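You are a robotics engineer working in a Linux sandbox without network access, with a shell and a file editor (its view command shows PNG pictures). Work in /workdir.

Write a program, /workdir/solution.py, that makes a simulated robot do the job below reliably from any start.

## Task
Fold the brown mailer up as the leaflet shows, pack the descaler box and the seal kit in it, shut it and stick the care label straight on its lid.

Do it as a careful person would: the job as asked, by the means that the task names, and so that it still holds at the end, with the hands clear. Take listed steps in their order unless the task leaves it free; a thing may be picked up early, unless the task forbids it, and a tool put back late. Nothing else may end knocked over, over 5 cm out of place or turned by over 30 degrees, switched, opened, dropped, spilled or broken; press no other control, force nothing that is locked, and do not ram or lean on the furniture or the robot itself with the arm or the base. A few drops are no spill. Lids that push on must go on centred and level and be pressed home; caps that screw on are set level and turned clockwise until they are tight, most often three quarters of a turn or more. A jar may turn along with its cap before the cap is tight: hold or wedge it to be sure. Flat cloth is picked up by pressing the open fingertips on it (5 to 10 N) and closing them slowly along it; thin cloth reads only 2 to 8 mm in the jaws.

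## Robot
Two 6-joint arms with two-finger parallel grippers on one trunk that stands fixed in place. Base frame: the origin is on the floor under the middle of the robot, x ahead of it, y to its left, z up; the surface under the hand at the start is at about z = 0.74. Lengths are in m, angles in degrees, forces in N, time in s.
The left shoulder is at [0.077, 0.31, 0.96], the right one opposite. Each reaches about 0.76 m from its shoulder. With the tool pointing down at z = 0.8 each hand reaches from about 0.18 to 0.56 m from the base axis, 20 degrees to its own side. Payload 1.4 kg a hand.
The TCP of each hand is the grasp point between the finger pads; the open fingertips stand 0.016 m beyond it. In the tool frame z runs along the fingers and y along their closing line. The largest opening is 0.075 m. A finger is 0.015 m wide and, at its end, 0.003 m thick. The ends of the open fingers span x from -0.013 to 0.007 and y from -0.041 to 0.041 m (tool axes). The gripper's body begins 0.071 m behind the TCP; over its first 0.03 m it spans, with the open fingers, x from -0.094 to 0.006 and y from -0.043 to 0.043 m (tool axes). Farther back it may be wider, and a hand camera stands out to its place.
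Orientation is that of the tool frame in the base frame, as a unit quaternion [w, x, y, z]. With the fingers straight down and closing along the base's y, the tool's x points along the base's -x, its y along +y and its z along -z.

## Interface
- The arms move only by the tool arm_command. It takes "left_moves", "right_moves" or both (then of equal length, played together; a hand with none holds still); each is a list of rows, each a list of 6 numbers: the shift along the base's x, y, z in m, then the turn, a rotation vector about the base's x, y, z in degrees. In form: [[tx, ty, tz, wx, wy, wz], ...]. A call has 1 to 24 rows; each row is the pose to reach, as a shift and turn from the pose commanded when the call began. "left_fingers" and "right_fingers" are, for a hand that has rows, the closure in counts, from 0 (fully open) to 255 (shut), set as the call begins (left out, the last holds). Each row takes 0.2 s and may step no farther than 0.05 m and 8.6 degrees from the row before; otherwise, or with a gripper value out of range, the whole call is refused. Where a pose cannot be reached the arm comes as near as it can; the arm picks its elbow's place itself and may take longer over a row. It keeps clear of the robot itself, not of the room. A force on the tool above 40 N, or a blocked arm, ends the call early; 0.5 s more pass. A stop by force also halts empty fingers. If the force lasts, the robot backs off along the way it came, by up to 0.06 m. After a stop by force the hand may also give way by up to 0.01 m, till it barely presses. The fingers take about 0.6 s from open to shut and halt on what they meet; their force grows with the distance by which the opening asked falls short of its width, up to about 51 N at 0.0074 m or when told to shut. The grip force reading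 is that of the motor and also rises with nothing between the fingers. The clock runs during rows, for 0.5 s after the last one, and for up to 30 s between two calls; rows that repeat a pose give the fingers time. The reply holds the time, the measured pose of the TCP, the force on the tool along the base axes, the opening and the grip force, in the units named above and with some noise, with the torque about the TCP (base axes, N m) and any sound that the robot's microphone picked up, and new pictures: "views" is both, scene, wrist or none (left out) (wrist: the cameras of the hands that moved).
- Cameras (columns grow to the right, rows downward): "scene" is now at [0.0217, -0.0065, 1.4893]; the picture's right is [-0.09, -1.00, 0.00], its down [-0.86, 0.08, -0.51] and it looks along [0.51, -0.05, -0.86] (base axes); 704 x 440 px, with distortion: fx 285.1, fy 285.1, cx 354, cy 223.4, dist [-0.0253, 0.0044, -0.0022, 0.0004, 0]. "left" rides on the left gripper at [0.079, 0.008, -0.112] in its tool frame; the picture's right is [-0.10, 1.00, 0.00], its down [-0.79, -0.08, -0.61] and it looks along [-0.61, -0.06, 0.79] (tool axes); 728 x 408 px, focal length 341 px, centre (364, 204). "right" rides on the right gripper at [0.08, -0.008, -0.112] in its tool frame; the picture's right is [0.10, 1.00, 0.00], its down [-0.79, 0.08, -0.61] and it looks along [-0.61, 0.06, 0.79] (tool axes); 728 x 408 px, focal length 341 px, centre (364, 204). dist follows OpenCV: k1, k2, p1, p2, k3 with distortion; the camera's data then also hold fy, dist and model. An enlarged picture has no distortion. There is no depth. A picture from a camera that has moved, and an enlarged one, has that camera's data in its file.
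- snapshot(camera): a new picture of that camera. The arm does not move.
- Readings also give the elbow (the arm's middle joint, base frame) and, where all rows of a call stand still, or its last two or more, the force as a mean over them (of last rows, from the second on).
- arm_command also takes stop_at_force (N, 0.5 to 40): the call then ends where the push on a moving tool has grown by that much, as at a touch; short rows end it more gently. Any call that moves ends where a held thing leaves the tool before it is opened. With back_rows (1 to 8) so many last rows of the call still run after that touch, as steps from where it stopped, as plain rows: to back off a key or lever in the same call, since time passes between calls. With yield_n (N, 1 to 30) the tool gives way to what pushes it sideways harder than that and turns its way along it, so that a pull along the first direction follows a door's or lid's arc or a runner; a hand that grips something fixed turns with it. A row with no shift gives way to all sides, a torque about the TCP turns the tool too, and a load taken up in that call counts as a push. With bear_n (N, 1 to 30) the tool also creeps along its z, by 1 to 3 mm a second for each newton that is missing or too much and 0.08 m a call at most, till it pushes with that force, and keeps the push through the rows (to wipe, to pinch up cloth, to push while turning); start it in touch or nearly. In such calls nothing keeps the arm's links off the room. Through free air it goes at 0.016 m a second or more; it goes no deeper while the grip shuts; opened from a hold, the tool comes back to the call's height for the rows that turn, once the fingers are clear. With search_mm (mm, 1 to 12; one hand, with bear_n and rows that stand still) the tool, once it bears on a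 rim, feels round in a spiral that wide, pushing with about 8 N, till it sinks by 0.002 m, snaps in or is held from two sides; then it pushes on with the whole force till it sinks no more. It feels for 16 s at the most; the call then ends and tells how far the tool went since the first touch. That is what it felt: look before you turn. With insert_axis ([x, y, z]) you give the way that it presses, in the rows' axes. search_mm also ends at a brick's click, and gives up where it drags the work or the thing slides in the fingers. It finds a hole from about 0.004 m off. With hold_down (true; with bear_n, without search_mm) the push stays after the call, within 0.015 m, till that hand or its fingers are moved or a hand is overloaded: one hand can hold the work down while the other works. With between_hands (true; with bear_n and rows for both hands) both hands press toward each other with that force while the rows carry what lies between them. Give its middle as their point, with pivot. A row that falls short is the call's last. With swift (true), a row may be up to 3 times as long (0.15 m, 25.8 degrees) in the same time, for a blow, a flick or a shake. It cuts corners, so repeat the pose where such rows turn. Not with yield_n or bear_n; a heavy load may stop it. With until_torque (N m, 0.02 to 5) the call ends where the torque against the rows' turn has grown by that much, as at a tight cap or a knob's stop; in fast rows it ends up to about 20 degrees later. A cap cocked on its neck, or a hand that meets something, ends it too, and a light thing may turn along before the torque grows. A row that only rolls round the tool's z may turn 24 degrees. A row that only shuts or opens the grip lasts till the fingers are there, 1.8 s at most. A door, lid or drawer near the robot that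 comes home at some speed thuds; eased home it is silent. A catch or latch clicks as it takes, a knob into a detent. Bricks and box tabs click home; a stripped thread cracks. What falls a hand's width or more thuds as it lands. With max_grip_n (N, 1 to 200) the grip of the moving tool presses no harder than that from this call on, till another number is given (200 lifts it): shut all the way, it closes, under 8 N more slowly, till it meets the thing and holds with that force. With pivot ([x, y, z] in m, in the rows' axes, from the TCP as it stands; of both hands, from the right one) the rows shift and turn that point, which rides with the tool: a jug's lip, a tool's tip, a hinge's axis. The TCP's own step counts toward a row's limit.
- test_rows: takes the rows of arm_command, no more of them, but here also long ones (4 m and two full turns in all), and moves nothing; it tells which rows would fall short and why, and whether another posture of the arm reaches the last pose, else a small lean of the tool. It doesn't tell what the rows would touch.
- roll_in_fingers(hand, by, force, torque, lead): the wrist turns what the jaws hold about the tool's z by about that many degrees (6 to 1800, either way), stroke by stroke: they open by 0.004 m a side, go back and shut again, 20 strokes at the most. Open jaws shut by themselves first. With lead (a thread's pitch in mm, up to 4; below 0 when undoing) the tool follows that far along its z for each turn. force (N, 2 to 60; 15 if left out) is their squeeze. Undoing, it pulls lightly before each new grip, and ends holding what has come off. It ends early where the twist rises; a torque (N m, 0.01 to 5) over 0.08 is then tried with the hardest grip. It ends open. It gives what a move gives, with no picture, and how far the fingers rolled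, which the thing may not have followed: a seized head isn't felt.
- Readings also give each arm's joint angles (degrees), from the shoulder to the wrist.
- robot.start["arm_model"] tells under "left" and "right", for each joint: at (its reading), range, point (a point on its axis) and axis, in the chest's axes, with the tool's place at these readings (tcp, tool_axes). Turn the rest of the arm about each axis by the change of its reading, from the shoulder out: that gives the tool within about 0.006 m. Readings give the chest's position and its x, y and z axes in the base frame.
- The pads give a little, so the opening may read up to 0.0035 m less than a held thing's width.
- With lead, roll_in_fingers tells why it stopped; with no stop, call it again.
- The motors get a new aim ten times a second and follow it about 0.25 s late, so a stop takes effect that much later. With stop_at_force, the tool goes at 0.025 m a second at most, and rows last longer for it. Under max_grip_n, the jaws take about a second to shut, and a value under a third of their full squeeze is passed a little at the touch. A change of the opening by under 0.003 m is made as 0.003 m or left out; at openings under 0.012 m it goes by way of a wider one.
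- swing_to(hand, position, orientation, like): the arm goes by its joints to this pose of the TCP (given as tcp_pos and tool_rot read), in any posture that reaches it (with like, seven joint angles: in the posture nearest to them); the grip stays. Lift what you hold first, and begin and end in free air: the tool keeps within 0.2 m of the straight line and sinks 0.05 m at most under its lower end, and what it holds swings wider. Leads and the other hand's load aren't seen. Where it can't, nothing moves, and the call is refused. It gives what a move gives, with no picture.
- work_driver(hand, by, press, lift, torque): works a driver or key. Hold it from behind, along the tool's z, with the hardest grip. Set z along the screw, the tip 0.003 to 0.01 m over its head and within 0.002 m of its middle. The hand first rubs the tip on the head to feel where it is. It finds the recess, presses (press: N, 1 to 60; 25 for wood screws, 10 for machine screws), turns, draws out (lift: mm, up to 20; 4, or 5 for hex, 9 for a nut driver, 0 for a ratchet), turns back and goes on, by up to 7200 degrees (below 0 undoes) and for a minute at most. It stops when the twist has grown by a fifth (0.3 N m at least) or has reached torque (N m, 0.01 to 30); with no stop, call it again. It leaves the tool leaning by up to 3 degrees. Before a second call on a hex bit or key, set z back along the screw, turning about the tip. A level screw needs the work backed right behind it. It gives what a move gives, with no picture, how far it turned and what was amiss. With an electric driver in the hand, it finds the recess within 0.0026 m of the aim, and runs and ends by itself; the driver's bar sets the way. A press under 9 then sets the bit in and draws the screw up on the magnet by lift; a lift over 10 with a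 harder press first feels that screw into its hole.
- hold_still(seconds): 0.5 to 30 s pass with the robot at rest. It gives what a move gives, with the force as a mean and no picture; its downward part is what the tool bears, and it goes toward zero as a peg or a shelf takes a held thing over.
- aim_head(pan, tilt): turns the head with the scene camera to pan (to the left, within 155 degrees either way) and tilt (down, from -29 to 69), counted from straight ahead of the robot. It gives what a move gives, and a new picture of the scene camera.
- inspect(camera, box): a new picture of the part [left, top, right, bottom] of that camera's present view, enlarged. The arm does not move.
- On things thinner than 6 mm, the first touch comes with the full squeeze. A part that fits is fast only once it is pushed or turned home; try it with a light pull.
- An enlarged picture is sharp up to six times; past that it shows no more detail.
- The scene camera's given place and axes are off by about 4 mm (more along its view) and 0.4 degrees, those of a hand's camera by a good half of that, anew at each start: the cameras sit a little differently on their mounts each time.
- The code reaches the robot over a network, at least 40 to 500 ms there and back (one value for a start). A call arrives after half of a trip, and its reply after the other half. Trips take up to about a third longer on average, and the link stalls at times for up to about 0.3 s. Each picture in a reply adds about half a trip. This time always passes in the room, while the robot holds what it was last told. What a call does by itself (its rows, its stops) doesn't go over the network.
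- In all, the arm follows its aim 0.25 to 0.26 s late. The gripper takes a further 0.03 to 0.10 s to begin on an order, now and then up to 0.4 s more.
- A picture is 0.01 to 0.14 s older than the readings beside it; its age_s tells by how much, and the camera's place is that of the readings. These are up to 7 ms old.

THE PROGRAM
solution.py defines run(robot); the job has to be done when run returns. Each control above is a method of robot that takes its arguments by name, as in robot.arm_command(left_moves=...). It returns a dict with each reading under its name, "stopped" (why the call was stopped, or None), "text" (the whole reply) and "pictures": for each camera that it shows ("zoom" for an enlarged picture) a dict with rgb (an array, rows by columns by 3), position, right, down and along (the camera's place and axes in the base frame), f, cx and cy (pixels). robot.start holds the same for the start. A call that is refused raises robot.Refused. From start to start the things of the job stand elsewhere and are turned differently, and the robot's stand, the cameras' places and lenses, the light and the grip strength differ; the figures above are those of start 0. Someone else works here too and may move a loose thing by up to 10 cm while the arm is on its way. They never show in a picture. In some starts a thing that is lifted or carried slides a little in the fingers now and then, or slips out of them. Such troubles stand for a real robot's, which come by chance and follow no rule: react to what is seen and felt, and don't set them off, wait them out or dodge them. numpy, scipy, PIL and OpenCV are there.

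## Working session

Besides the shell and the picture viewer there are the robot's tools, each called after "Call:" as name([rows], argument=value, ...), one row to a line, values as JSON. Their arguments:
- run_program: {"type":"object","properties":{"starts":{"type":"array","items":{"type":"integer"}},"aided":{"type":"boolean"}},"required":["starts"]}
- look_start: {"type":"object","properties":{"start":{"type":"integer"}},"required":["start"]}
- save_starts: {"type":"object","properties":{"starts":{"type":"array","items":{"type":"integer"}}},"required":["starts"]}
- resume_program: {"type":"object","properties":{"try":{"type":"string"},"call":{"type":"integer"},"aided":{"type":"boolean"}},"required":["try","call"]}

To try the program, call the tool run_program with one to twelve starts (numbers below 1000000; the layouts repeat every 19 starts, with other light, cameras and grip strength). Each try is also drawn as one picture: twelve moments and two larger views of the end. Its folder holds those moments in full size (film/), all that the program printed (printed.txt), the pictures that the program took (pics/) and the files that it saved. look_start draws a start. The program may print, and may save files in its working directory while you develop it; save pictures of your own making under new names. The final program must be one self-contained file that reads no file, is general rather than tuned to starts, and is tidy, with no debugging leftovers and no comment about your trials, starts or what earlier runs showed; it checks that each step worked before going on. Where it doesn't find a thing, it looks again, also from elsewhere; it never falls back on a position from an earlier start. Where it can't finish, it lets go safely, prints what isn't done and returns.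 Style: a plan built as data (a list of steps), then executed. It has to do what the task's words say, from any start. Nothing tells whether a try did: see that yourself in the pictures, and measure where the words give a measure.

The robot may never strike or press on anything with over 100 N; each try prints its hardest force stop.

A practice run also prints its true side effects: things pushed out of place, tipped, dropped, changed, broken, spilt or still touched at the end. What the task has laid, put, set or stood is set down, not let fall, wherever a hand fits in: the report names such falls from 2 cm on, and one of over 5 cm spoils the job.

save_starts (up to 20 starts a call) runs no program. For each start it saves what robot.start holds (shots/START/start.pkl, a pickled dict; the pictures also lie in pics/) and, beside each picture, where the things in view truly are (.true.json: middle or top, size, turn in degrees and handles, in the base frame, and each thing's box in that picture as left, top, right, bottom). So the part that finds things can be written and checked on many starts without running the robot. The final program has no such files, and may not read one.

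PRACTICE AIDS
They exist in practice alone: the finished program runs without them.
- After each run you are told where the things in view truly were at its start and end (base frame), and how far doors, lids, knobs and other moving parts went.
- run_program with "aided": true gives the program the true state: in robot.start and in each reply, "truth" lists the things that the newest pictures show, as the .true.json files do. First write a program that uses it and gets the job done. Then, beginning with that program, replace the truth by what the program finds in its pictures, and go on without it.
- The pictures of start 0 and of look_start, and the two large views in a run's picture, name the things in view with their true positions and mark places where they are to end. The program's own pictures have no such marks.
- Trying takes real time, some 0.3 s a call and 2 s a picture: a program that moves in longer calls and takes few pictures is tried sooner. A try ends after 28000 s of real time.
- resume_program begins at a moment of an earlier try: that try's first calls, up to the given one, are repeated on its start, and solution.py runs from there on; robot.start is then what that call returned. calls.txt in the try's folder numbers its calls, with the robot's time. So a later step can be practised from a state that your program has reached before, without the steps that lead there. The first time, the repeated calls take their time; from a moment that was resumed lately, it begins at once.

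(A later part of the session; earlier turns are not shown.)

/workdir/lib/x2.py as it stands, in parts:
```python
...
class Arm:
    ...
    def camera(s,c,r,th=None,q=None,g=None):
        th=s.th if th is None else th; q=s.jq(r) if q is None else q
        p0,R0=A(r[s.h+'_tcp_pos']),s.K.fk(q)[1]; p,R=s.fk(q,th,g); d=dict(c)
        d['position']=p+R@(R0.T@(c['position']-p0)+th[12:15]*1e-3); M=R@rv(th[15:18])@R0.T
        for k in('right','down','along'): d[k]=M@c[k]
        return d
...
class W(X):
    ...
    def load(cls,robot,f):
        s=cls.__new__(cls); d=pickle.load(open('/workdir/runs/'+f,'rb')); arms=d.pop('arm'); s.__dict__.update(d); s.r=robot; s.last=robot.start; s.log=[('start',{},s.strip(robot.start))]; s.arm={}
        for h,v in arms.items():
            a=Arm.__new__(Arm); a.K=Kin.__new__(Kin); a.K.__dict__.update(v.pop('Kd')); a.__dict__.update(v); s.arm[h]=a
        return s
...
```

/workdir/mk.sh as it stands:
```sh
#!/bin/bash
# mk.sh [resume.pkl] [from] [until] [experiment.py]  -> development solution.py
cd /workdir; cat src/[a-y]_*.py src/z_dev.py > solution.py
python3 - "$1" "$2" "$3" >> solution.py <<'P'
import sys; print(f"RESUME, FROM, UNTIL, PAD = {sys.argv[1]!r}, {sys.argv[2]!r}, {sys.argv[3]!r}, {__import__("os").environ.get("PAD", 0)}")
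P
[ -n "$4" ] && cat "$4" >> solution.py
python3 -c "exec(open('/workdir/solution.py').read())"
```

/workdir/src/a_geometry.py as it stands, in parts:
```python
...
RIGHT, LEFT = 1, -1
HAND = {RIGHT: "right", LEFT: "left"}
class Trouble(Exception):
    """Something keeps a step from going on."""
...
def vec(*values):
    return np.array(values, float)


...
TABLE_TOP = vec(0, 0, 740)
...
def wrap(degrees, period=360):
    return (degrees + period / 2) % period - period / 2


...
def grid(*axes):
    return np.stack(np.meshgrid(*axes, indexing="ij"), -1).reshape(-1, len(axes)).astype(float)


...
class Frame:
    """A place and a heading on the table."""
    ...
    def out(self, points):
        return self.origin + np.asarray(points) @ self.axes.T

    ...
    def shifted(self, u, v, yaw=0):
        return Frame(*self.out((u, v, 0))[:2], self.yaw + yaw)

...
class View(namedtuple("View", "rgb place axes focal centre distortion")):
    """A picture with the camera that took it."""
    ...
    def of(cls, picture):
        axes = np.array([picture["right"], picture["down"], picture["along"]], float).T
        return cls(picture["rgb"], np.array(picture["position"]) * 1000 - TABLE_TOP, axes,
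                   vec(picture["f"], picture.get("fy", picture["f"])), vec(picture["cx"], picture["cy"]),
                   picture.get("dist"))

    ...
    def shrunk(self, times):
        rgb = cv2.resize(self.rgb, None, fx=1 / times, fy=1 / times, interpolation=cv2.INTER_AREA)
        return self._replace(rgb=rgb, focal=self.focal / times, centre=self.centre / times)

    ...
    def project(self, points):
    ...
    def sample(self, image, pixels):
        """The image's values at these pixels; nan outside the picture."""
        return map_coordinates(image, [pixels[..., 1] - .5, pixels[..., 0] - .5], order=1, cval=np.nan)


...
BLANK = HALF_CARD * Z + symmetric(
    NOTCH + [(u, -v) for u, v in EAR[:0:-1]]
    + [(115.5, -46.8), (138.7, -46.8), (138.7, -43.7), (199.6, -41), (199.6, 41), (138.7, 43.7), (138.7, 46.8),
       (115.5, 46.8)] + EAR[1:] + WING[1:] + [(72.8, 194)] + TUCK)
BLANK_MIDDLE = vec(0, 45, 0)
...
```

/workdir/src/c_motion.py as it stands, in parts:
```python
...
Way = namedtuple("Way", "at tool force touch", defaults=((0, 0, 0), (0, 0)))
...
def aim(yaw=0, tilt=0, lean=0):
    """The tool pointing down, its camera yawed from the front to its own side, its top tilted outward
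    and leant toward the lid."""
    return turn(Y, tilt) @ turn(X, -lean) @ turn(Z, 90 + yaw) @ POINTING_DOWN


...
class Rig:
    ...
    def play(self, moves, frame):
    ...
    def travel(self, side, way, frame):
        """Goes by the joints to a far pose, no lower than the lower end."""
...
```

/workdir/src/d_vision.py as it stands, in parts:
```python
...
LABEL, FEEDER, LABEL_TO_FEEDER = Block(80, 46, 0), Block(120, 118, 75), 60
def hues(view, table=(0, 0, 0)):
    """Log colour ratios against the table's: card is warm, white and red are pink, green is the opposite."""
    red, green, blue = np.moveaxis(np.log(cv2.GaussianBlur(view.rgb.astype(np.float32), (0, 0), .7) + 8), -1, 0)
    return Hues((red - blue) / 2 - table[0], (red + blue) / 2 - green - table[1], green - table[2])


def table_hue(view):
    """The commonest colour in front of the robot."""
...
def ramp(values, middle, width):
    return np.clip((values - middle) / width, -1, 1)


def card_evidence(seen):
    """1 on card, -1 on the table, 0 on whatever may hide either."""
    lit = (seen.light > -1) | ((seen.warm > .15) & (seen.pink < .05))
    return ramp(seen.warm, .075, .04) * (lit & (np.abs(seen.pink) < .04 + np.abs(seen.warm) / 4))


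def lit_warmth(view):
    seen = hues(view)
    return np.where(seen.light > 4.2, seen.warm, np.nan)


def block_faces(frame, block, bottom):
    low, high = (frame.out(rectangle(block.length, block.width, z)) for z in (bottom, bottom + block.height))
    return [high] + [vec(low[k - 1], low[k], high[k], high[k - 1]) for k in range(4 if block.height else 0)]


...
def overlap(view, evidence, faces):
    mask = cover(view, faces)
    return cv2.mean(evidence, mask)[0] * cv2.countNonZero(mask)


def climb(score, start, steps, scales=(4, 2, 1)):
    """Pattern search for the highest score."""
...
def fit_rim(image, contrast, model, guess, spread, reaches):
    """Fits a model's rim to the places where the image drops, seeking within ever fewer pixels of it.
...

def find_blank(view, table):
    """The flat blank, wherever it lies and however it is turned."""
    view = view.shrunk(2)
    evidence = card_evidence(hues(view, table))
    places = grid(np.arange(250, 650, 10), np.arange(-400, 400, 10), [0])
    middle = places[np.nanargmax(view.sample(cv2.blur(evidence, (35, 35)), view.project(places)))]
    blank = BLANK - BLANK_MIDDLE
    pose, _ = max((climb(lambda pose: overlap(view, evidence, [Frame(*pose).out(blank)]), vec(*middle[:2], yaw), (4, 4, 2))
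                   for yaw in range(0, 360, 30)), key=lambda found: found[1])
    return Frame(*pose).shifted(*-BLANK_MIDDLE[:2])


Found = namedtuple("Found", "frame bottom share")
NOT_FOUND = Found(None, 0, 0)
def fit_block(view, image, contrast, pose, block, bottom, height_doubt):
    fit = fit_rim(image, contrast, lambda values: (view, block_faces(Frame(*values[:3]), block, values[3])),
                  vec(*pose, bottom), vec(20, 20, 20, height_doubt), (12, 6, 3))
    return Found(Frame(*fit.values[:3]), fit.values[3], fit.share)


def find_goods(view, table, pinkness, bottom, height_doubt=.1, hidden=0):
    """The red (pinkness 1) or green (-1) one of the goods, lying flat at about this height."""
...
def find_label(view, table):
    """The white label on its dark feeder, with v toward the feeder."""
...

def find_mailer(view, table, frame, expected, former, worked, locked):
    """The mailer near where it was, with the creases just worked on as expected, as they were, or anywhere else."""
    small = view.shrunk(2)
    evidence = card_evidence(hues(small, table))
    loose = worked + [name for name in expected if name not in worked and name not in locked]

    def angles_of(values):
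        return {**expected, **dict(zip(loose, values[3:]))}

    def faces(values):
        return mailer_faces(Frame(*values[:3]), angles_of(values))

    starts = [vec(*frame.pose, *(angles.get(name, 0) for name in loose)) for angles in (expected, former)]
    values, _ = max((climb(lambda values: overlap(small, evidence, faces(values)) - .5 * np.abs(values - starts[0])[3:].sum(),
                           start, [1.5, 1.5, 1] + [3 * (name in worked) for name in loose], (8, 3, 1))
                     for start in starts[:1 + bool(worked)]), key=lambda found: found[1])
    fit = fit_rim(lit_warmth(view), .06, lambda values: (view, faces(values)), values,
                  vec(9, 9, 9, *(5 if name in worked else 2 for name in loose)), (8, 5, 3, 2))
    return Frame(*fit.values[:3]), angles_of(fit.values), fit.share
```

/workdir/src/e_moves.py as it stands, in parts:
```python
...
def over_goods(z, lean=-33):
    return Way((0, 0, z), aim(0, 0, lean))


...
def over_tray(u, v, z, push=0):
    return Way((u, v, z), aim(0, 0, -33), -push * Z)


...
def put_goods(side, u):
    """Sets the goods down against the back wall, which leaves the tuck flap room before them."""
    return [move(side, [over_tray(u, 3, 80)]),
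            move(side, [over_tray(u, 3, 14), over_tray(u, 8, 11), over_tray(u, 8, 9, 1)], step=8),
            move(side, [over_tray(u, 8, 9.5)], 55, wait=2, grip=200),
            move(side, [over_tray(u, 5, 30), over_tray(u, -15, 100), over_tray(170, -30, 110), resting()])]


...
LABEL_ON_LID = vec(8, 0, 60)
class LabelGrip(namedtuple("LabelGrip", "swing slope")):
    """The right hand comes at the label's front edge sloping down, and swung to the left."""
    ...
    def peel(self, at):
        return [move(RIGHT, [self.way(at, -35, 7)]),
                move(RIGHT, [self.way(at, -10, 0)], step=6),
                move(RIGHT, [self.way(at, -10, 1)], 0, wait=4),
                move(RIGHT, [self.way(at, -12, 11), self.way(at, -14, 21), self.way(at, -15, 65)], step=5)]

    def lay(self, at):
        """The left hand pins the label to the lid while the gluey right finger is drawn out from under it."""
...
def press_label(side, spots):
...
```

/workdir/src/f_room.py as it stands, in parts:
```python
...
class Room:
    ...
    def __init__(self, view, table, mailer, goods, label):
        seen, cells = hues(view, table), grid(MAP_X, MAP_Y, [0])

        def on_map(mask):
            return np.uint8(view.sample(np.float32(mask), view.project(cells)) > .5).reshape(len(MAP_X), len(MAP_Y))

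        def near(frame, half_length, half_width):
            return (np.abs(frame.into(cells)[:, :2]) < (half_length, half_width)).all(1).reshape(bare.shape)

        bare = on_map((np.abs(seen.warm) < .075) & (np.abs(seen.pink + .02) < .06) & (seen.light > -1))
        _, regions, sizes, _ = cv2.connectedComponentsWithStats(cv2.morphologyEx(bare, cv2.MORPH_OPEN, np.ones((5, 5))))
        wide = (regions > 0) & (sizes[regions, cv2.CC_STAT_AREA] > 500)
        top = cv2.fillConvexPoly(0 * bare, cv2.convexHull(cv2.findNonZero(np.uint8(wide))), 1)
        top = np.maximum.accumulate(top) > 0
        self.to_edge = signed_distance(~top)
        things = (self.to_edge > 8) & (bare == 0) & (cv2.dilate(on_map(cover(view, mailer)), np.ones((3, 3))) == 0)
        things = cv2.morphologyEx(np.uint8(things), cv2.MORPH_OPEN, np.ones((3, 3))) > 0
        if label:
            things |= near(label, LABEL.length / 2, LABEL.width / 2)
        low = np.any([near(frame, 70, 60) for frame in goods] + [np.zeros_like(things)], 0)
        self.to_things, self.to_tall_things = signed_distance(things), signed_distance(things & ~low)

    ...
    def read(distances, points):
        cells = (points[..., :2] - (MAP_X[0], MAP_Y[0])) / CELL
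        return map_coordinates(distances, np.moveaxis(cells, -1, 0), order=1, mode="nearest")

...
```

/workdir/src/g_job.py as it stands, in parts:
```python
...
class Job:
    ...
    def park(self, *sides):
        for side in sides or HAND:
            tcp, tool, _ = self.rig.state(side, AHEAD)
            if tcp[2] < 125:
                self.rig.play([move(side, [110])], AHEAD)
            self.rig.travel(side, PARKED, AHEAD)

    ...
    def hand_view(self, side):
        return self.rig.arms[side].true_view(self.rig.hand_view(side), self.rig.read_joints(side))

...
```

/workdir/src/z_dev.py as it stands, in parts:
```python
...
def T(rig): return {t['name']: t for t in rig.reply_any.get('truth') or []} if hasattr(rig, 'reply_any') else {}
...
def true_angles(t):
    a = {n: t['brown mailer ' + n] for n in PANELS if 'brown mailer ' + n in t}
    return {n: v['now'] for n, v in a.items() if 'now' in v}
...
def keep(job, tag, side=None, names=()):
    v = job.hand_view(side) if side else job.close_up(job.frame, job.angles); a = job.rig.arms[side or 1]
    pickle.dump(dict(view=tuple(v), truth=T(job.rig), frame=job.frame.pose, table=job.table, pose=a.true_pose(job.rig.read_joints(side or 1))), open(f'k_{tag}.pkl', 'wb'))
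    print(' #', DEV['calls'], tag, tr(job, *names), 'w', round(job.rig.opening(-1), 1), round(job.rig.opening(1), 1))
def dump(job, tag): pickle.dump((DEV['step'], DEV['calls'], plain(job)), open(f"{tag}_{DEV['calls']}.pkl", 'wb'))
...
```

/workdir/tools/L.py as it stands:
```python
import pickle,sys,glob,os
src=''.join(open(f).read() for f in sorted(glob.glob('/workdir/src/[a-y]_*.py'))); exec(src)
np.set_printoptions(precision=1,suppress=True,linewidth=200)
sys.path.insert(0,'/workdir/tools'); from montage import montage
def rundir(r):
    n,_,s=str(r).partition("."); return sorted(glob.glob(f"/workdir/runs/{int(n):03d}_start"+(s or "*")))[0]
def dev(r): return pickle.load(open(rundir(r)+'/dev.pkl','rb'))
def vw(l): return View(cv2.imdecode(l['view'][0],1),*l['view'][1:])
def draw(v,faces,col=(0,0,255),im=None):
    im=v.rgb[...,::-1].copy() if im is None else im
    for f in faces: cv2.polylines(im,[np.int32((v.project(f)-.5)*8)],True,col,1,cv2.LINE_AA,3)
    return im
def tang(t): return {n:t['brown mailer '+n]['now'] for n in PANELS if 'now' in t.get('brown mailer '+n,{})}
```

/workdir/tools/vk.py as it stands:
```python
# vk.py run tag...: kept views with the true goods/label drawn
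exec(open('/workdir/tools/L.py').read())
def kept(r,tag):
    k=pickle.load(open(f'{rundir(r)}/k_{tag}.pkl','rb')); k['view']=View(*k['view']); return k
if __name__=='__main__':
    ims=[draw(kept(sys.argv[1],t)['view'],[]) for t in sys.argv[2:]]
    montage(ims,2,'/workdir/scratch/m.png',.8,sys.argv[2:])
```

View /workdir/scratch/m.png

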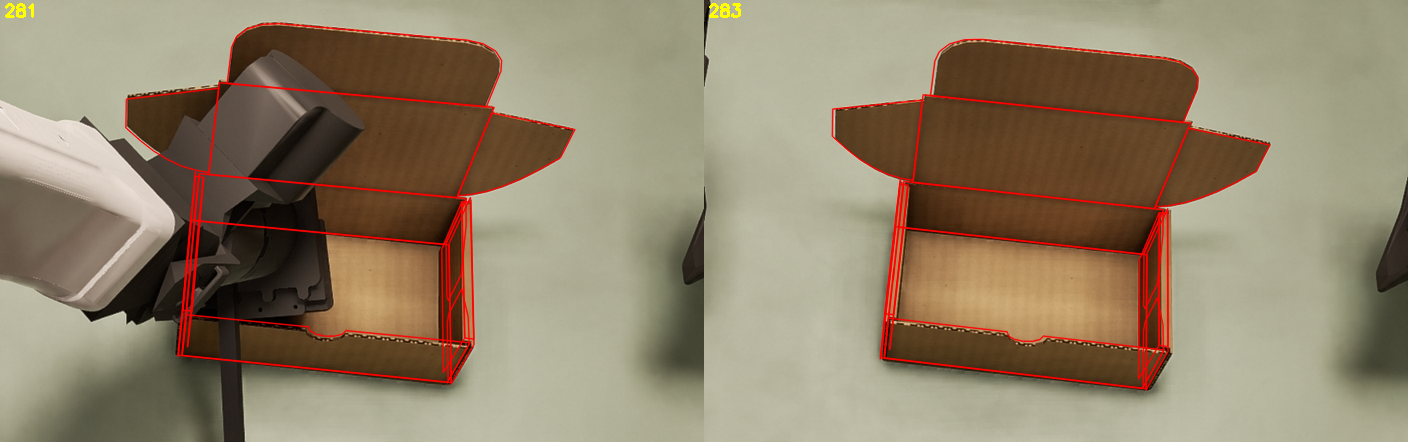

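Call:
resume_program(try="069_start14", call=280, aided=true)

```text
start 14: the program ran to its end; ended at 927 s after 95 calls; force stops 0; side effects: none; picture: runs/076_start14/film.png
truly, at the start (base frame, m): brown mailer middle [0.319, -0.082, 0.741], turned -91.0 degrees; descaler box middle [0.352, 0.183, 0.757], turned -109.0 degrees; brown mailer inside top [0.323, -0.082, 0.742], turned -91.0 degrees; seal kit middle [0.433, 0.159, 0.757], turned -104.0 degrees; care label middle [0.389, -0.513, 0.815], turned -55.0 degrees; brown mailer right inner wall middle [0.316, -0.253, 0.741], turned to -0.0 degrees (shut 90.0, open 0.0); brown mailer right wall top middle [0.316, -0.223, 0.741], turned to -0.0 degrees (shut 90.0, open 0.0); brown mailer right outer wall middle [0.317, -0.192, 0.741], turned to -0.0 degrees (shut 90.0, open 0.0); brown mailer right front ear middle [0.244, -0.178, 0.741], turned to -0.0 degrees (shut 90.0, open 0.0); brown mailer right back ear middle [0.39, -0.181, 0.741], turned to 0.0 degrees (shut 90.0, open 0.0); trim ring middle [0.481, 0.39, 0.758], turned -90.0 degrees; trim ring middle [0.481, 0.32, 0.758], turned -90.0 degrees; brown mailer right lid wing middle [0.467, -0.178, 0.741], turned to 0.0 degrees (shut 90.0, open 0.0); brown mailer front wall middle [0.245, -0.08, 0.741], turned to 0.0 degrees (shut 90.0, open 0.0); brown mailer back wall middle [0.394, -0.083, 0.741], turned to -0.0 degrees (shut 90.0, open 0.0); panel dial middle [0.529, 0.39, 0.756], turned -90.0 degrees
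truly, at the end (base frame, m): seal kit middle [0.404, -0.075, 0.751], turned 26.0 degrees; care label middle [0.389, -0.513, 0.815], turned -55.0 degrees; label feeder middle [0.438, -0.478, 0.777], turned -55.0 degrees; trim ring middle [0.481, 0.39, 0.758], turned -90.0 degrees; trim ring middle [0.481, 0.32, 0.758], turned -90.0 degrees; panel dial middle [0.529, 0.39, 0.756], turned -90.0 degrees; panel dial rack middle [0.521, 0.355, 0.749], turned -90.0 degrees; panel dial middle [0.529, 0.32, 0.756], turned -90.0 degrees; display bezel middle [0.569, 0.355, 0.753], turned -90.0 degrees; care set board middle [0.392, 0.171, 0.744], turned -107.0 degrees; brown mailer right wall top middle [0.447, -0.17, 0.799], turned to 89.3 degrees (shut 90.0, open 0.0); brown mailer right outer wall middle [0.448, -0.172, 0.77], turned to 89.6 degrees (shut 90.0, open 0.0); brown mailer right inner wall middle [0.445, -0.167, 0.771], turned to 90.0 degrees (shut 90.0, open 0.0); brown mailer right lid wing middle [0.443, -0.16, 0.776], turned to 101.8 degrees (shut 90.0, open 0.0); fascia middle [0.641, 0.45, 0.76], turned -90.0 degrees; brown mailer front wall middle [0.372, -0.117, 0.77], turned to 89.4 degrees (shut 90.0, open 0.0)
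truly, parts that move: brown mailer right inner wall turns from 90 (shut) to 0 (open) degrees: -0 at the start, -0 to 90 on the way, 90 at the end; brown mailer right wall top turns from 90 (shut) to 0 (open) degrees: -0 at the start, -0 to 89.3 on the way, 89.3 at the end; brown mailer right outer wall turns from 90 (shut) to 0 (open) degrees: -0 at the start, -0 to 90.4 on the way, 89.6 at the end; brown mailer right front ear turns from 90 (shut) to 0 (open) degrees: -0 at the start, -0 to 90.2 on the way, 90 at the end; brown mailer right back ear turns from 90 (shut) to 0 (open) degrees: 0 at the start, 0 to 0 on the way, 0 at the end; brown mailer right lid wing turns from 90 (shut) to 0 (open) degrees: 0 at the start, -8.2 to 172 on the way, 101.8 at the end; brown mailer front wall turns from 90 (shut) to 0 (open) degrees: 0 at the start, 0 to 89.6 on the way, 89.4 at the end; brown mailer back wall turns from 90 (shut) to 0 (open) degrees: -0 at the start, -0 to 91.1 on the way, 91 at the end
  #281 [ 374.3 -122.   -96.1] e[ 1.3 -2.   0.9] s0.32 
pack the descaler box
  #283 [ 375.  -120.3  -97. ] e[ 2.  -0.3 -0. ] s0.48 
descaler box -33 0.9523809523809523 5.691714697286699 [ -2.1   0.3 -87.1]
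  #299 [ 377.  -122.8  -96.4] e[ 2.   0.2 -0.4] s0.49 
descaler box in tray at [27.4 -0.6  0. ]
pack the seal kit
  #301 [ 376.9 -122.8  -96.4] e[ 1.9  0.2 -0.4] s0.49 
seal kit -33 0.9834254143646409 5.764356898315096 [  0.3   1.2 -91.5]
  #316 [ 380.3 -122.7  -98.8] e[ 2.3 -0.7  0.2] s0.43 
seal kit in tray at [-24.8   0.2   0. ]
seal [-26.  -2.  11.] y93 t0 desc [36. -2. 11.] y86 t0 care [384.  68.  75.] y44 t0
fold in the left lid wing
  #319 [ 378.3 -122.5  -99.4] e[ 0.3 -0.5 -0.4] s0.44 rlw=-20/-8
  #325 [ 377.6 -121.6  -98.4] e[-0.4  0.4 -0.4] s0.45 lid=-2/-2 rlw=-17/-8 llw=95/98
fold in the right lid wing
  #328 [ 377.8 -123.   -97.2] e[-0.2 -1.   0.8] s0.46 
  #334 [ 377.1 -123.4  -97.4] e[-1.9 -1.4  0.6] s0.37 lid=-3/-2 rlw=-94/98
  #340 [ 377.4 -123.6  -97.6] e[-1.6 -0.6  0.4] s0.45 lid=-2/-1 rlw=102/102
crease the tuck flap
  #350 [ 378.7 -124.7  -97.9] e[-1.3 -1.7  0.1] s0.46 lid=-3/-1 tf=47/44 llw=91/98
shut the lid
  #360 [ 380.4 -125.3  -98. ] e[ 0.4 -2.3 -0. ] s0.40 lid=90/91 tf=90/88 llw=91/98
  #362 [ 380.5 -125.5  -98.1] e[ 0.5 -2.5 -0.1] s0.36 llw=91/98
  #371 [ 415.3 -100.3  -65.8] e[ 0.3 -2.3  0.2] s0.45 
label [ 390.  -511.3  -54.4] 0.9390243902439024
 # 375 lab_near care [ 366. -193.   75.] y11 t0 w 0.0 22.0

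 DONE calls 375 real 133 sim 926.6 clicks 2
```

```bash
cd /workdir && python3 tools/lg.py 76 284 316 | cut -c1-170; python3 tools/vk.py 76 lab_near
```

```text
#284 l[-573 -175 192]e[0 1 2]w0 @[ 373. -120. 0.] -97.0 t0
#286 l[-294 -61 98]e[ 0 -1 -2]w0 
#287 l[-293 -61 44]e[ 0 -2 -1]w66 
#289 l[-292 -62 44]e[ 2 -1 -1]w66 
#290 l[-292 -62 15]e[ 2 -1 -1]w66 
#291 l[-292 -62 14]e[ 2 -1 -2]w48 
#292 l[-293 -65 100]e[ 0 -3 0]w48 
#293 l[-22 -30 96]e[-50 -5 -4]w48 
#294 
#295 l[25 2 76]e[-3 -1 -4]w48 
#296 l[28 6 7]e[ 0 -2 -2]w48 @[ 374. -121. 0.] -97.0 t0
#297 l[29 7 8]e[ 1 0 -1]w55 lid=-2 @[ 375. -123. 0.] -96.0 t0
#298 l[-190 -20 114]e[ 0 0 -1]w55 
#302 l[-576 -172 190]e[1 0 0]w55 
#304 l[-281 26 99]e[ 1 2 -1]w55 
#305 l[-281 24 45]e[1 0 0]w66 
#307 l[-283 24 45]e[0 0 0]w66 
#308 l[-283 23 15]e[ 0 -1 -1]w66 
#309 l[-283 23 14]e[ 0 -1 -2]w47 
#310 l[-282 25 99]e[ 1 1 -1]w47 
#311 l[-29 -28 98]e[-1 -3 -2]w47 
#312 l[-29 2 78]e[-1 -1 -2]w47 
#313 l[-28 8 8]e[ 0 0 -1]w47 @[ 378. -123. 0.] -98.0 t0
#314 l[-28 8 9]e[ 0 0 -1]w55 @[ 378. -122. 0.] -99.0 t0
#315 l[-190 -21 114]e[ 0 -1 -1]w55 
```

View /workdir/scratch/m.png

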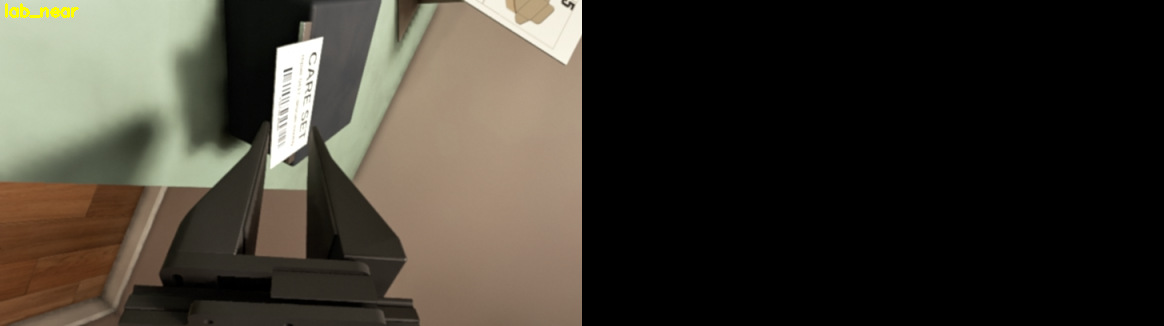

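```bash
cd /workdir && python3 - <<'E'
p='/workdir/src/d_vision.py'; s=open(p).read()
s=s.replace('''def find_mailer(''','''def whiteness(view):
    """Log brightness in blue against the brightest patch, with the label's print wiped out."""
    blue = cv2.morphologyEx(cv2.GaussianBlur(view.rgb[..., 2].astype(np.float32), (0, 0), .7), cv2.MORPH_CLOSE, np.ones((9, 9)))
    return np.log((blue + 8) / (np.percentile(blue, 99.7) + 8))


def refind_label(view, frame, height, height_doubt):
    """The label, lying level near where it is expected."""
    white = whiteness(view)
    evidence = ramp(white, -.17, .08)
    pose, _ = climb(lambda pose: overlap(view, evidence, block_faces(Frame(*pose), LABEL, height)), frame.pose, (1, 1, 1))
    return fit_block(view, white, .12, pose, LABEL, height, height_doubt)


def find_mailer(''')
open(p,'w').write(s)
p='/workdir/src/e_moves.py'; s=open(p).read()
s=s.replace('''    return Way((0, 0, z), aim(0, 0, lean))''','''    return Way((0, -3, z), aim(0, 0, lean))''')
s=s.replace("[over_tray(u, 3, 14), over_tray(u, 8, 11), over_tray(u, 8, 9, 1)]","[over_tray(u, 3, 18), over_tray(u, 8, 17), over_tray(u, 7, 9, 1)]").replace("[over_tray(u, 8, 9.5)], 55","[over_tray(u, 7, 9.5)], 55")
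open(p,'w').write(s)
E
cat > scratch/t_lab.py <<'E'
exec(open('/workdir/tools/vk.py').read().split("if __name__")[0])
k=kept(76,'lab_near'); v=k['view']; t=k['truth']['care label']; c=np.array(t['centre'])*1000-TABLE_TOP; f=Frame(*c[:2],t['yaw'])
for d in((0,0,0,0),(6,-5,3,4),(-6,5,-3,-4),(10,10,0,0)):
    g=refind_label(v,Frame(*(f.pose+d[:3])),75+d[3],5); print(g.frame.pose-f.pose,g.bottom,g.share)
E
python3 scratch/t_lab.py
cat > exp/n4.py <<'E'
def experiment(job):
    rig=job.rig; G=LabelGrip(0,36); N=['care label']
    lab=refind_label(job.hand_view(RIGHT),Frame(390,-511.3,-54.4),75,5); print(lab.frame.pose,lab[1:])
    for k,m in enumerate(G.peel(lab.bottom*Z)): rig.play([m],lab.frame); keep(job,f'peel{k}',RIGHT,N)
    M=G.lay(LABEL_ON_LID)
    for s in HAND: rig.travel(s,M[0].ways[s][0],job.frame)
    keep(job,'over',RIGHT,N); dump(job,'over')
    for k,m in enumerate(M): rig.play([m],job.frame); keep(job,f'lay{k}',RIGHT if k in(2,4,5,6) else None,N+['brown mailer']); print('      ',{n:v for n,v in true_angles(T(rig)).items() if n=='lid'},rig.reply['right_wrist_force'])
    job.park(RIGHT); keep(job,'laid',None,N); dump(job,'laid')
    rig.play(press_label(LEFT,[(8+u,v) for u,v in((0,0),(0,-17),(30,-15),(30,15),(0,17),(-30,15),(-30,-15))]),job.frame); keep(job,'dabbed',None,N)
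    print(T(rig)['care label'])
E
./mk.sh 076_start14/near_375.pkl "pack the descaler box" "" exp/n4.py
```

```text
[-3.2 -2.1  1.2] 79.79601010977058 0.8170731707317073
[-3.2 -2.1  1.2] 79.80311422709741 0.8170731707317073
[-3.2 -2.1  1.2] 79.79802991608221 0.8170731707317073
[-3.2 -2.1  1.2] 79.79601010977058 0.8170731707317073
```

Call:
resume_program(try="076_start14", call=375, aided=true)

```text
start 14: the program ran to its end; ended at 993 s after 40 calls; force stops 0; side effects: none; picture: runs/077_start14/film.png
truly, at the start (base frame, m): brown mailer middle [0.319, -0.082, 0.741], turned -91.0 degrees; descaler box middle [0.352, 0.183, 0.757], turned -109.0 degrees; brown mailer inside top [0.323, -0.082, 0.742], turned -91.0 degrees; seal kit middle [0.433, 0.159, 0.757], turned -104.0 degrees; care label middle [0.389, -0.513, 0.815], turned -55.0 degrees; brown mailer right inner wall middle [0.316, -0.253, 0.741], turned to -0.0 degrees (shut 90.0, open 0.0); brown mailer right wall top middle [0.316, -0.223, 0.741], turned to -0.0 degrees (shut 90.0, open 0.0); brown mailer right outer wall middle [0.317, -0.192, 0.741], turned to -0.0 degrees (shut 90.0, open 0.0); brown mailer right front ear middle [0.244, -0.178, 0.741], turned to -0.0 degrees (shut 90.0, open 0.0); brown mailer right back ear middle [0.39, -0.181, 0.741], turned to 0.0 degrees (shut 90.0, open 0.0); trim ring middle [0.481, 0.39, 0.758], turned -90.0 degrees; trim ring middle [0.481, 0.32, 0.758], turned -90.0 degrees; brown mailer right lid wing middle [0.467, -0.178, 0.741], turned to 0.0 degrees (shut 90.0, open 0.0); brown mailer front wall middle [0.245, -0.08, 0.741], turned to 0.0 degrees (shut 90.0, open 0.0); brown mailer back wall middle [0.394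, -0.083, 0.741], turned to -0.0 degrees (shut 90.0, open 0.0); panel dial middle [0.529, 0.39, 0.756], turned -90.0 degrees
truly, at the end (base frame, m): brown mailer middle [0.415, -0.098, 0.741], turned -66.0 degrees; care label middle [0.426, -0.106, 0.799], turned -67.0 degrees; brown mailer left wall top middle [0.383, -0.026, 0.799], turned to 92.0 degrees (shut 90.0, open 0.0); brown mailer left outer wall middle [0.382, -0.024, 0.77], turned to 89.6 degrees (shut 90.0, open 0.0); brown mailer left front ear middle [0.359, -0.037, 0.768], turned to 89.8 degrees (shut 90.0, open 0.0); brown mailer left inner wall middle [0.385, -0.028, 0.771], turned to 87.3 degrees (shut 90.0, open 0.0); brown mailer left lid wing middle [0.388, -0.034, 0.776], turned to 97.9 degrees (shut 90.0, open 0.0); care set board middle [0.392, 0.171, 0.744], turned -107.0 degrees; brown mailer lid middle [0.415, -0.098, 0.797], turned to 91.5 degrees (shut 90.0, open 0.0); brown mailer front wall middle [0.373, -0.116, 0.77], turned to 89.3 degrees (shut 90.0, open 0.0); brown mailer tuck flap middle [0.375, -0.116, 0.769], turned to 88.1 degrees (shut 90.0, open 0.0); brown mailer back wall middle [0.457, -0.079, 0.77], turned to 91.1 degrees (shut 90.0, open 0.0); label feeder middle [0.438, -0.478, 0.777], turned -55.0 degrees; brown mailer right lid wing middle [0.443, -0.16, 0.776], turned to 101.7 degrees (shut 90.0, open 0.0); brown mailer right wall top middle [0.447, -0.17, 0.799], turned to 89.2 degrees (shut 90.0, open 0.0); brown mailer right inner wall middle [0.446, -0.167, 0.771], turned to 90.1 degrees (shut 90.0, open 0.0)
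truly, parts that move: brown mailer right inner wall turns from 90 (shut) to 0 (open) degrees: -0 at the start, -0 to 90.1 on the way, 90.1 at the end; brown mailer right wall top turns from 90 (shut) to 0 (open) degrees: -0 at the start, -0 to 89.3 on the way, 89.2 at the end; brown mailer right outer wall turns from 90 (shut) to 0 (open) degrees: -0 at the start, -0 to 90.4 on the way, 89.6 at the end; brown mailer right front ear turns from 90 (shut) to 0 (open) degrees: -0 at the start, -0 to 90.2 on the way, 90 at the end; brown mailer right back ear turns from 90 (shut) to 0 (open) degrees: 0 at the start, 0 to 0 on the way, 0 at the end; brown mailer right lid wing turns from 90 (shut) to 0 (open) degrees: 0 at the start, -8.2 to 172 on the way, 101.7 at the end; brown mailer front wall turns from 90 (shut) to 0 (open) degrees: 0 at the start, 0 to 89.6 on the way, 89.3 at the end; brown mailer back wall turns from 90 (shut) to 0 (open) degrees: -0 at the start, -0 to 91.2 on the way, 91.1 at the end
[ 385.7 -515.1  -53.8] (np.float64(79.58522808743157), 0.8170731707317073)
 # 378 peel0 care [ 366. -193.   75.] y11 t0 w 0.0 22.0
 # 380 peel1 care [ 366. -193.   75.] y11 t0 w 0.0 22.0
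 # 382 peel2 care [ 366. -192.   81.] y11 t8 w 0.0 0.1
 # 384 peel3 care [ 367. -197.  132.] y12 t37 w 0.0 0.1
 # 388 over care [ 11.   5. 119.] y-0 t38 w 0.0 0.1
 # 390 lay0 care [ 11.   5. 119.] y-0 t38 brow [-2.  1.  1.] y-0 t0 w 0.0 0.1
       {'lid': 91.4} [0.6, -0.1, 0.9]
 # 392 lay1 care [10.  9. 69.] y-0 t20 brow [-2.  1.  1.] y-0 t0 w 0.0 0.1
       {'lid': 91.4} [0.6, -0.5, 1.5]
 # 394 lay2 care [10.  7. 63.] y-0 t2 brow [-2.  1.  1.] y-0 t0 w 0.0 0.1
       {'lid': 91.5} [0.9, -0.3, 2.1]
 # 396 lay3 care [10.  7. 63.] y-0 t2 brow [-2.  1.  1.] y-0 t0 w 0.0 0.1
       {'lid': 91.5} [-0.4, -0.3, 1.9]
 # 398 lay4 care [10.  7. 62.] y-1 t3 brow [-2.  1.  1.] y-0 t0 w 0.0 0.1
       {'lid': 91.5} [-0.2, 0.3, 1.5]
 # 400 lay5 care [10.  7. 62.] y-1 t3 brow [-2.  1.  1.] y-0 t0 w 0.0 12.0
       {'lid': 91.5} [0.4, -0.1, -1.8]
 # 402 lay6 care [10.  7. 59.] y-1 t3 brow [-2.  1.  1.] y-0 t0 w 0.0 12.0
       {'lid': 91.5} [1.0, 0.9, 0.1]
 # 404 lay7 care [10.  7. 59.] y-1 t3 brow [-2.  1.  1.] y-0 t0 w 0.0 12.0
       {'lid': 91.5} [0.6, -0.2, -3.0]
 # 406 lay8 care [10.  7. 59.] y-1 t3 brow [-2.  1.  1.] y-0 t0 w 0.0 12.0
       {'lid': 91.5} [0.2, 0.1, -1.4]
 # 409 laid care [10.  7. 59.] y-1 t3 w 0.0 12.0
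 # 415 dabbed care [10.  7. 59.] y-1 t3 w 0.0 12.0
{'name': 'care label', 'centre': [0.426, -0.106, 0.799], 'size': [0.08, 0.046, 0.0], 'yaw': -67.0, 'tilt': 3, 'foot_top_z': [0.797, 0.8]}

 DONE calls 415 real 132 sim 993.1 clicks 2
```

```bash
cd /workdir && python3 tools/vk.py 77 peel1 peel3 over lay2 lay4 lay6 laid dabbed; ls runs/077_start14/film | tail -3
```

```text
09_974s.png
10_974s.png
11_993s.png
```

View /workdir/scratch/m.png

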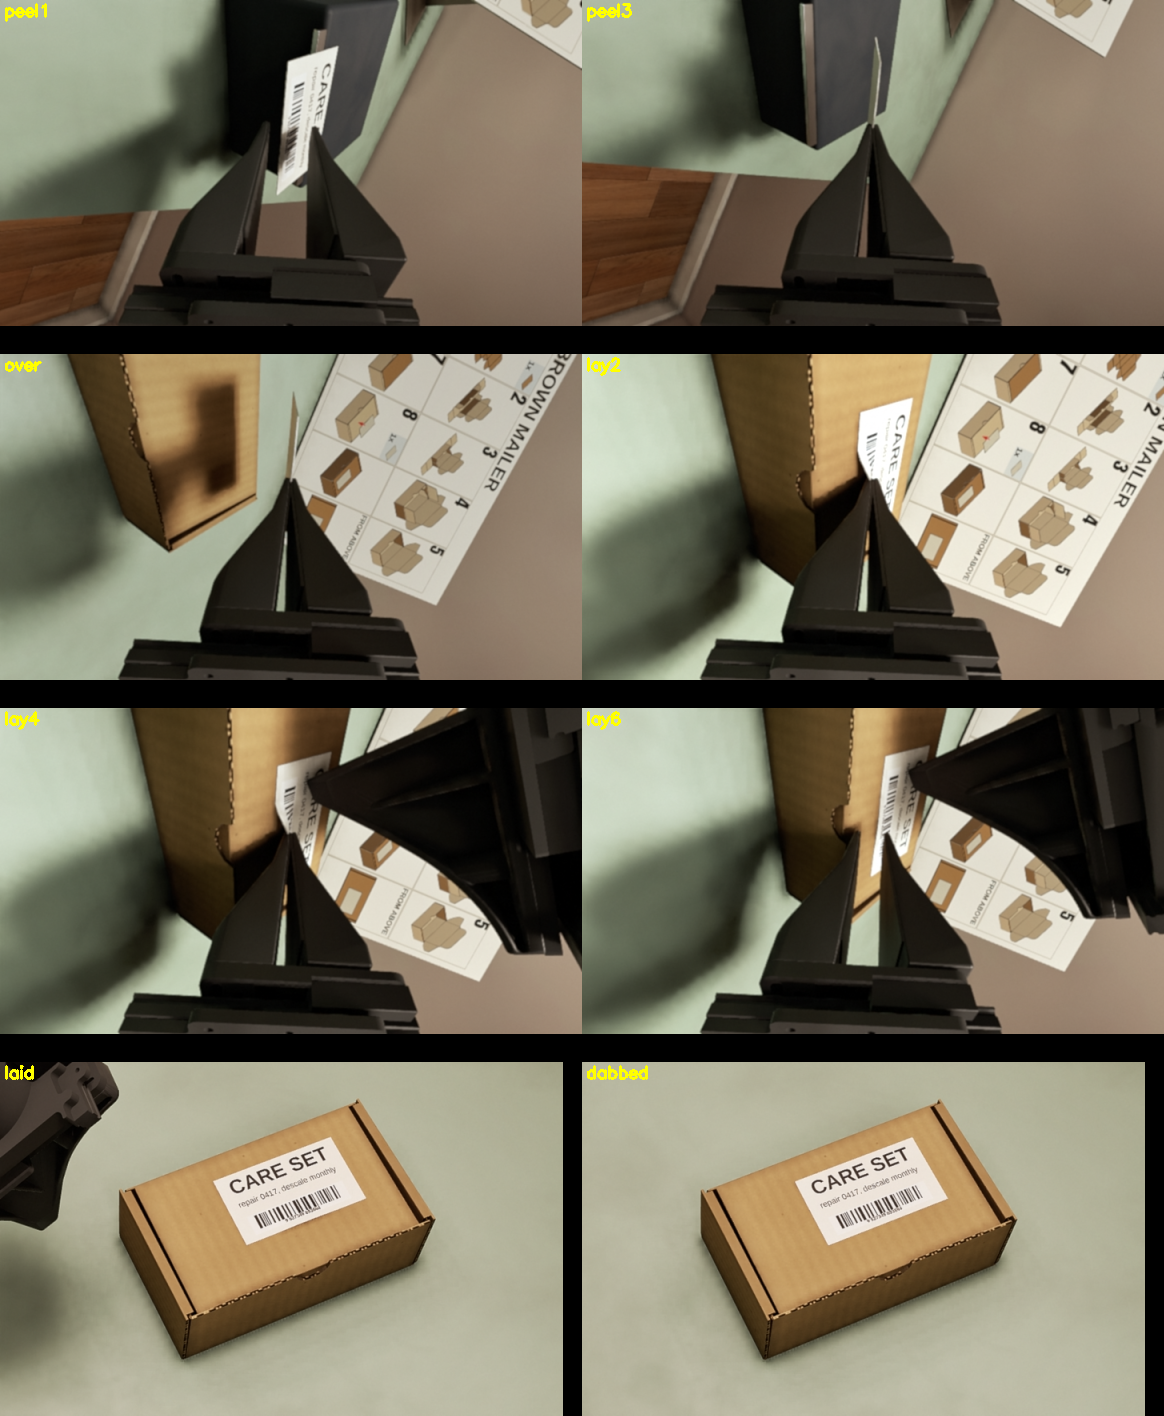

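```bash
cd /workdir
python3 - <<'E'
exec(open('/workdir/tools/vk.py').read().split("if __name__")[0])
im=kept(77,'lay6')['view'].rgb[...,::-1]
c=cv2.rotate(im[120:320,330:530],cv2.ROTATE_90_COUNTERCLOCKWISE); c=cv2.resize(c,None,fx=4,fy=4,interpolation=cv2.INTER_CUBIC); cv2.imwrite('/workdir/scratch/m.png',c)
E
```

```text
(no output)
```

View /workdir/scratch/m.png

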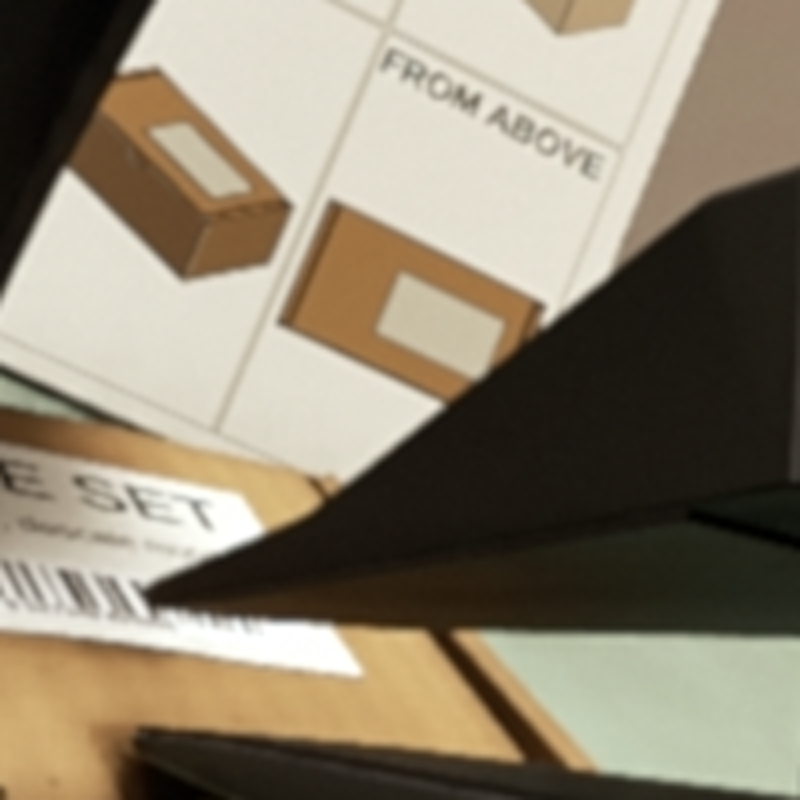

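```bash
cd /workdir && python3 - <<'E'
p='/workdir/src/d_vision.py'; s=open(p).read()
a=s.index("def find_blank("); b=s.index("Found = namedtuple")
s=s[:a]+'''def bare_table(seen):
    return np.uint8((np.abs(seen.warm) < .075) & (np.abs(seen.pink + .02) < .06) & (seen.light > -1))


def outline(mask, least_area):
    """The filled convex outline round the wide patches of a mask."""
    _, regions, sizes, _ = cv2.connectedComponentsWithStats(cv2.morphologyEx(mask, cv2.MORPH_OPEN, np.ones((5, 5))))
    wide = cv2.findNonZero(np.uint8((regions > 0) & (sizes[regions, cv2.CC_STAT_AREA] > least_area)))
    if wide is None:
        raise Trouble("the table is not to be seen")
    return cv2.fillConvexPoly(0 * mask, cv2.convexHull(wide), 1)


def find_blank(view, table):
    """The flat blank, wherever it lies and however it is turned."""
    small, warmth, blank = view.shrunk(2), lit_warmth(view), BLANK - BLANK_MIDDLE
    seen = hues(small, table)
    evidence = np.where(outline(bare_table(seen), 300), card_evidence(seen), np.float32(-.3))
    places = grid(np.arange(250, 650, 10), np.arange(-400, 400, 10), [0])
    middle = places[np.nanargmax(small.sample(cv2.blur(evidence, (35, 35)), small.project(places)))]
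    found = sorted((climb(lambda pose: overlap(small, evidence, [Frame(*pose).out(blank)]), vec(*middle[:2], yaw), (4, 4, 2))
                    for yaw in range(0, 360, 20)), key=lambda each: -each[1])
    fits = [fit_rim(warmth, .06, lambda pose: (view, [Frame(*pose).out(blank)]), pose, vec(20, 20, 10), (8, 4, 2))
            for pose, _ in found[:8]]
    return Frame(*max(fits, key=lambda fit: fit.matches).values).shifted(*-BLANK_MIDDLE[:2])


'''+s[b:]
open(p,'w').write(s)
p='/workdir/src/f_room.py'; s=open(p).read()
a=s.index("        bare = on_map("); b=s.index("        self.to_edge =")
s=s[:a]+'''        bare = on_map(bare_table(seen))
        top = np.maximum.accumulate(outline(bare, 500)) > 0
'''+s[b:]
open(p,'w').write(s)
E
cat > scratch/t_vis.py <<'E'
exec(open('/workdir/tools/L.py').read())
import json,time
def err(f,T,n,per=360):
    if f is None: return 'none'
    if n not in T: return f'?{f.pose}'
    return vec(*(f.origin[:2]-np.array(T[n]['centre'][:2])*1000),wrap(f.yaw-T[n]['yaw'],per))
def test(tag,v,tb,T):
    t0=time.time(); b=find_blank(v,tb); t1=time.time(); r=find_goods(v,tb,1,8); g=find_goods(v,tb,-1,8); l=find_label(v,tb)
    print(tag,err(b,T,'brown mailer'),'red',err(r[0],T,'seal kit',180),f'{r[2]:.2f}','grn',err(g[0],T,'descaler box',180),f'{g[2]:.2f}','lab',err(l[0],T,'care label'),f'{l[2]:.2f}',round(t1-t0,1))
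if len(sys.argv)>1:
    for r in sys.argv[1:]:
        D=dev(r)
        for l in D.get('rooms') or []: test(r,vw(l),l['table'],l['truth'])
else:
  for s in range(19):
    st=pickle.load(open(f'/workdir/shots/{s}/start.pkl','rb')); v=View.of(st['pictures']['scene'])
    test(s,v,table_hue(v),{t['name']:t for f in glob.glob(f'/workdir/shots/{s}/pics/*.true.json') for t in json.load(open(f))['things']})
E
python3 scratch/t_vis.py; python3 scratch/t_vis.py 70.0 70.3 70.5 70.9; ls runs/070_start9/pics runs/070_start3/pics | head -30
```

```text
0 [ 0.8  4.2 -0. ] red [-0.7  3.2 -0.6] 0.79 grn [1.  4.1 1.7] 0.84 lab [1.6 7.  0. ] 0.81 0.6
1 [8.9 6.4 0.1] red [10.9  7.3  2.3] 0.86 grn [12.2  8.4  2. ] 0.82 lab [ 7.6  6.7 -0.8] 0.89 0.4
2 [-6.4 -1.8 -0.1] red [-10.2  -5.9  -2.8] 0.50 grn [-6.6 -5.8 -2.4] 0.74 lab [-6.   1.8 -0.5] 0.95 0.5
3 [ 1.5 -0.7 -0.2] red [-254.6 -386.5  -18.4] 0.41 grn [3.5 2.  3.2] 0.81 lab [ 1.4 -2.7  6.5] 0.55 0.5
4 [-3.   0.8  0.2] red [-4.5 -4.4 -0.4] 0.45 grn [-3.3 -0.2 -0. ] 0.66 lab [-5.9  5.9 -0.1] 0.83 0.5
5 [ 7.9 -3.7 -0.1] red [ 4.  -4.4  1.3] 0.59 grn [ 5.8 -2.5  4.1] 0.75 lab [-577.5  569.3   25.3] 0.59 0.5
6 [1.  4.3 0.6] red [-6.   4.   9.7] 0.59 grn [ 0.8  3.5 -4.8] 0.65 lab [-506.8 -126.2  107.5] 0.39 0.5
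7 [ 3.1 -1.   0.3] red [ 3.9 -5.  -3.3] 0.71 grn [ 3.5 -2.4 -6.4] 0.72 lab [1.5 4.5 1. ] 0.74 0.5
8 [-3.9  2.6  0.3] red [-339.7 -517.6  -13.7] 0.49 grn [-9.2 -1.5 -1.4] 0.41 lab [-1.   6.3  0.2] 0.90 0.6
9 [-1.2  9.1  0.3] red [-0.5 10.2 -0.9] 0.83 grn [-0.7  8.7 -1.8] 0.80 lab [-314.7 -343.2   39.7] 0.53 0.4
10 [-1.5 -3.6  0.1] red [-2.5 -4.   0.7] 0.89 grn [-1.3 -3.4  2.2] 0.71 lab [-0.6 -4.3  0.8] 0.96 0.4
11 [-1.8  3.8 -0.1] red [ 0.9  1.8 -3.2] 0.68 grn [ 0.4  2.7 -2.5] 0.70 lab [ 603.7 1026.7  154.4] 0.74 0.6
12 [5.7 3.  0.4] red [6.1 5.6 0.8] 0.90 grn [5.4 6.4 2.1] 0.86 lab [7.6 0.3 0.9] 0.93 0.6
13 [-1.5 -6.  -0.2] red [-4.2 -8.9 -0.6] 0.84 grn [182.2 510.2  54.2] 0.57 lab [-426.1 -306.5   25.7] 0.45 0.5
14 [ 6.1 -0.9 -0.1] red [ 3.8 -2.3 -0.5] 0.69 grn [ 5.6 -2.  -4.2] 0.67 lab [ 8.4 -2.   0.2] 0.63 0.4
15 [-1.6  3.  -0.4] red [-2.8  0.5  5.2] 0.73 grn [-2.9 -0.7  3.8] 0.62 lab [-3.2  5.2  0.4] 0.95 0.5
16 [-8.1  2.3  0.1] red [-8.5 -0.7  5.2] 0.62 grn [301.4 543.5 -81.9] 0.36 lab [-8.1  1.6  5.4] 0.54 0.6
17 [ 1.1 -5.6  0. ] red [-1.5 -7.4  0.7] 0.87 grn [ 0.1 -8.2  1.9] 0.80 lab [-438.2  800.1  -84.3] 0.38 0.5
18 [ 3.2  1.9 -0.7] red [ 5.3 -1.1 -0.5] 0.89 grn [ 5.1 -0.8 -0.5] 0.88 lab [0.5 6.1 0.7] 0.57 0.3
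70.0 [0.  4.6 0. ] red [-1.3  3.3  0.2] 0.72 grn [1.3 4.8 0.5] 0.65 lab [-0.9  6.3  0.5] 0.99 0.4
70.0 [ 0.   8.  -0.1] red [ 0.4  7.2 -0.1] 0.74 grn [2.  8.2 0.5] 0.65 lab [-1.4 10.   0.3] 1.00 0.3
70.0 [-0.1  8.1 -0.3] red [-0.6  6.3 -0.1] 0.73 grn [2.4 7.6 0.3] 0.66 lab [-0.7 10.1 -0.2] 0.96 0.3
70.3 [ 1.7 -0.8 -0.2] red [2.5 1.  0.6] 0.82 grn [2.3 1.9 2.3] 0.76 lab [ 3.2 -2.5 -0.6] 0.66 0.3
70.3 [-1.4 -1.1 -0.3] red [-2.  -4.2  0.6] 0.81 grn [-2.1 -4.6  2.8] 0.69 lab [-1.3 -0.1 -0.6] 0.75 0.3
70.5 [ 4.5 -6.9 -0. ] red [-0.1 -7.6  2.2] 0.54 grn [ 0.9 -6.3  3.3] 0.64 lab [-343.6  687.6  -31.6] 0.45 0.3
70.5 [ 0.8 -0.  -0.2] red [-2.7 -2.   2.1] 0.54 grn [-1.9 -0.7  3.6] 0.62 lab [-345.1  692.9  -31.9] 0.42 0.3
70.5 [0.1 0.6 0.6] red [-2.7 -1.9  0.7] 0.57 grn [-1.9 -0.2  0.5] 0.55 lab [-343.8  692.2  -33.6] 0.40 0.3
70.5 [ 0.9  0.7 -0.1] red [-2.9 -1.7  0.1] 0.56 grn [-1.4  0.1  0.8] 0.62 lab [-343.4  692.   -33.7] 0.38 0.3
70.5 [0.8 0.2 0.3] red [-2.6 -1.2  0.9] 0.57 grn [-1.6  0.1  0.8] 0.63 lab [-344.   691.6  -34.1] 0.38 0.4
70.5 [0.4 0.6 0. ] red [-2.7 -1.9  1. ] 0.55 grn [-1.3  0.7  0.1] 0.60 lab [-343.5  692.2  -33.6] 0.38 0.4
70.9 [0.3 9.2 0.3] red [-0.8  8.6 -0.5] 0.85 grn [ 0.4  8.3 -1.3] 0.76 lab [-0.4  9.6 -0.2] 0.94 0.5
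runs/070_start3/pics:
000_left.json
000_left.png
000_right.json
000_right.png
000_scene.json
000_scene.png
004_scene.json
004_scene.png
005_zoom.json
005_zoom.png
006_zoom.json
006_zoom.png
007_zoom.json
007_zoom.png
011_zoom.json
011_zoom.png
012_zoom.json
012_zoom.png
015_right.json
015_right.png
018_right.json
018_right.png
021_right.json
021_right.png
024_right.json
024_right.png
028_zoom.json
028_zoom.png
031_left.json
```

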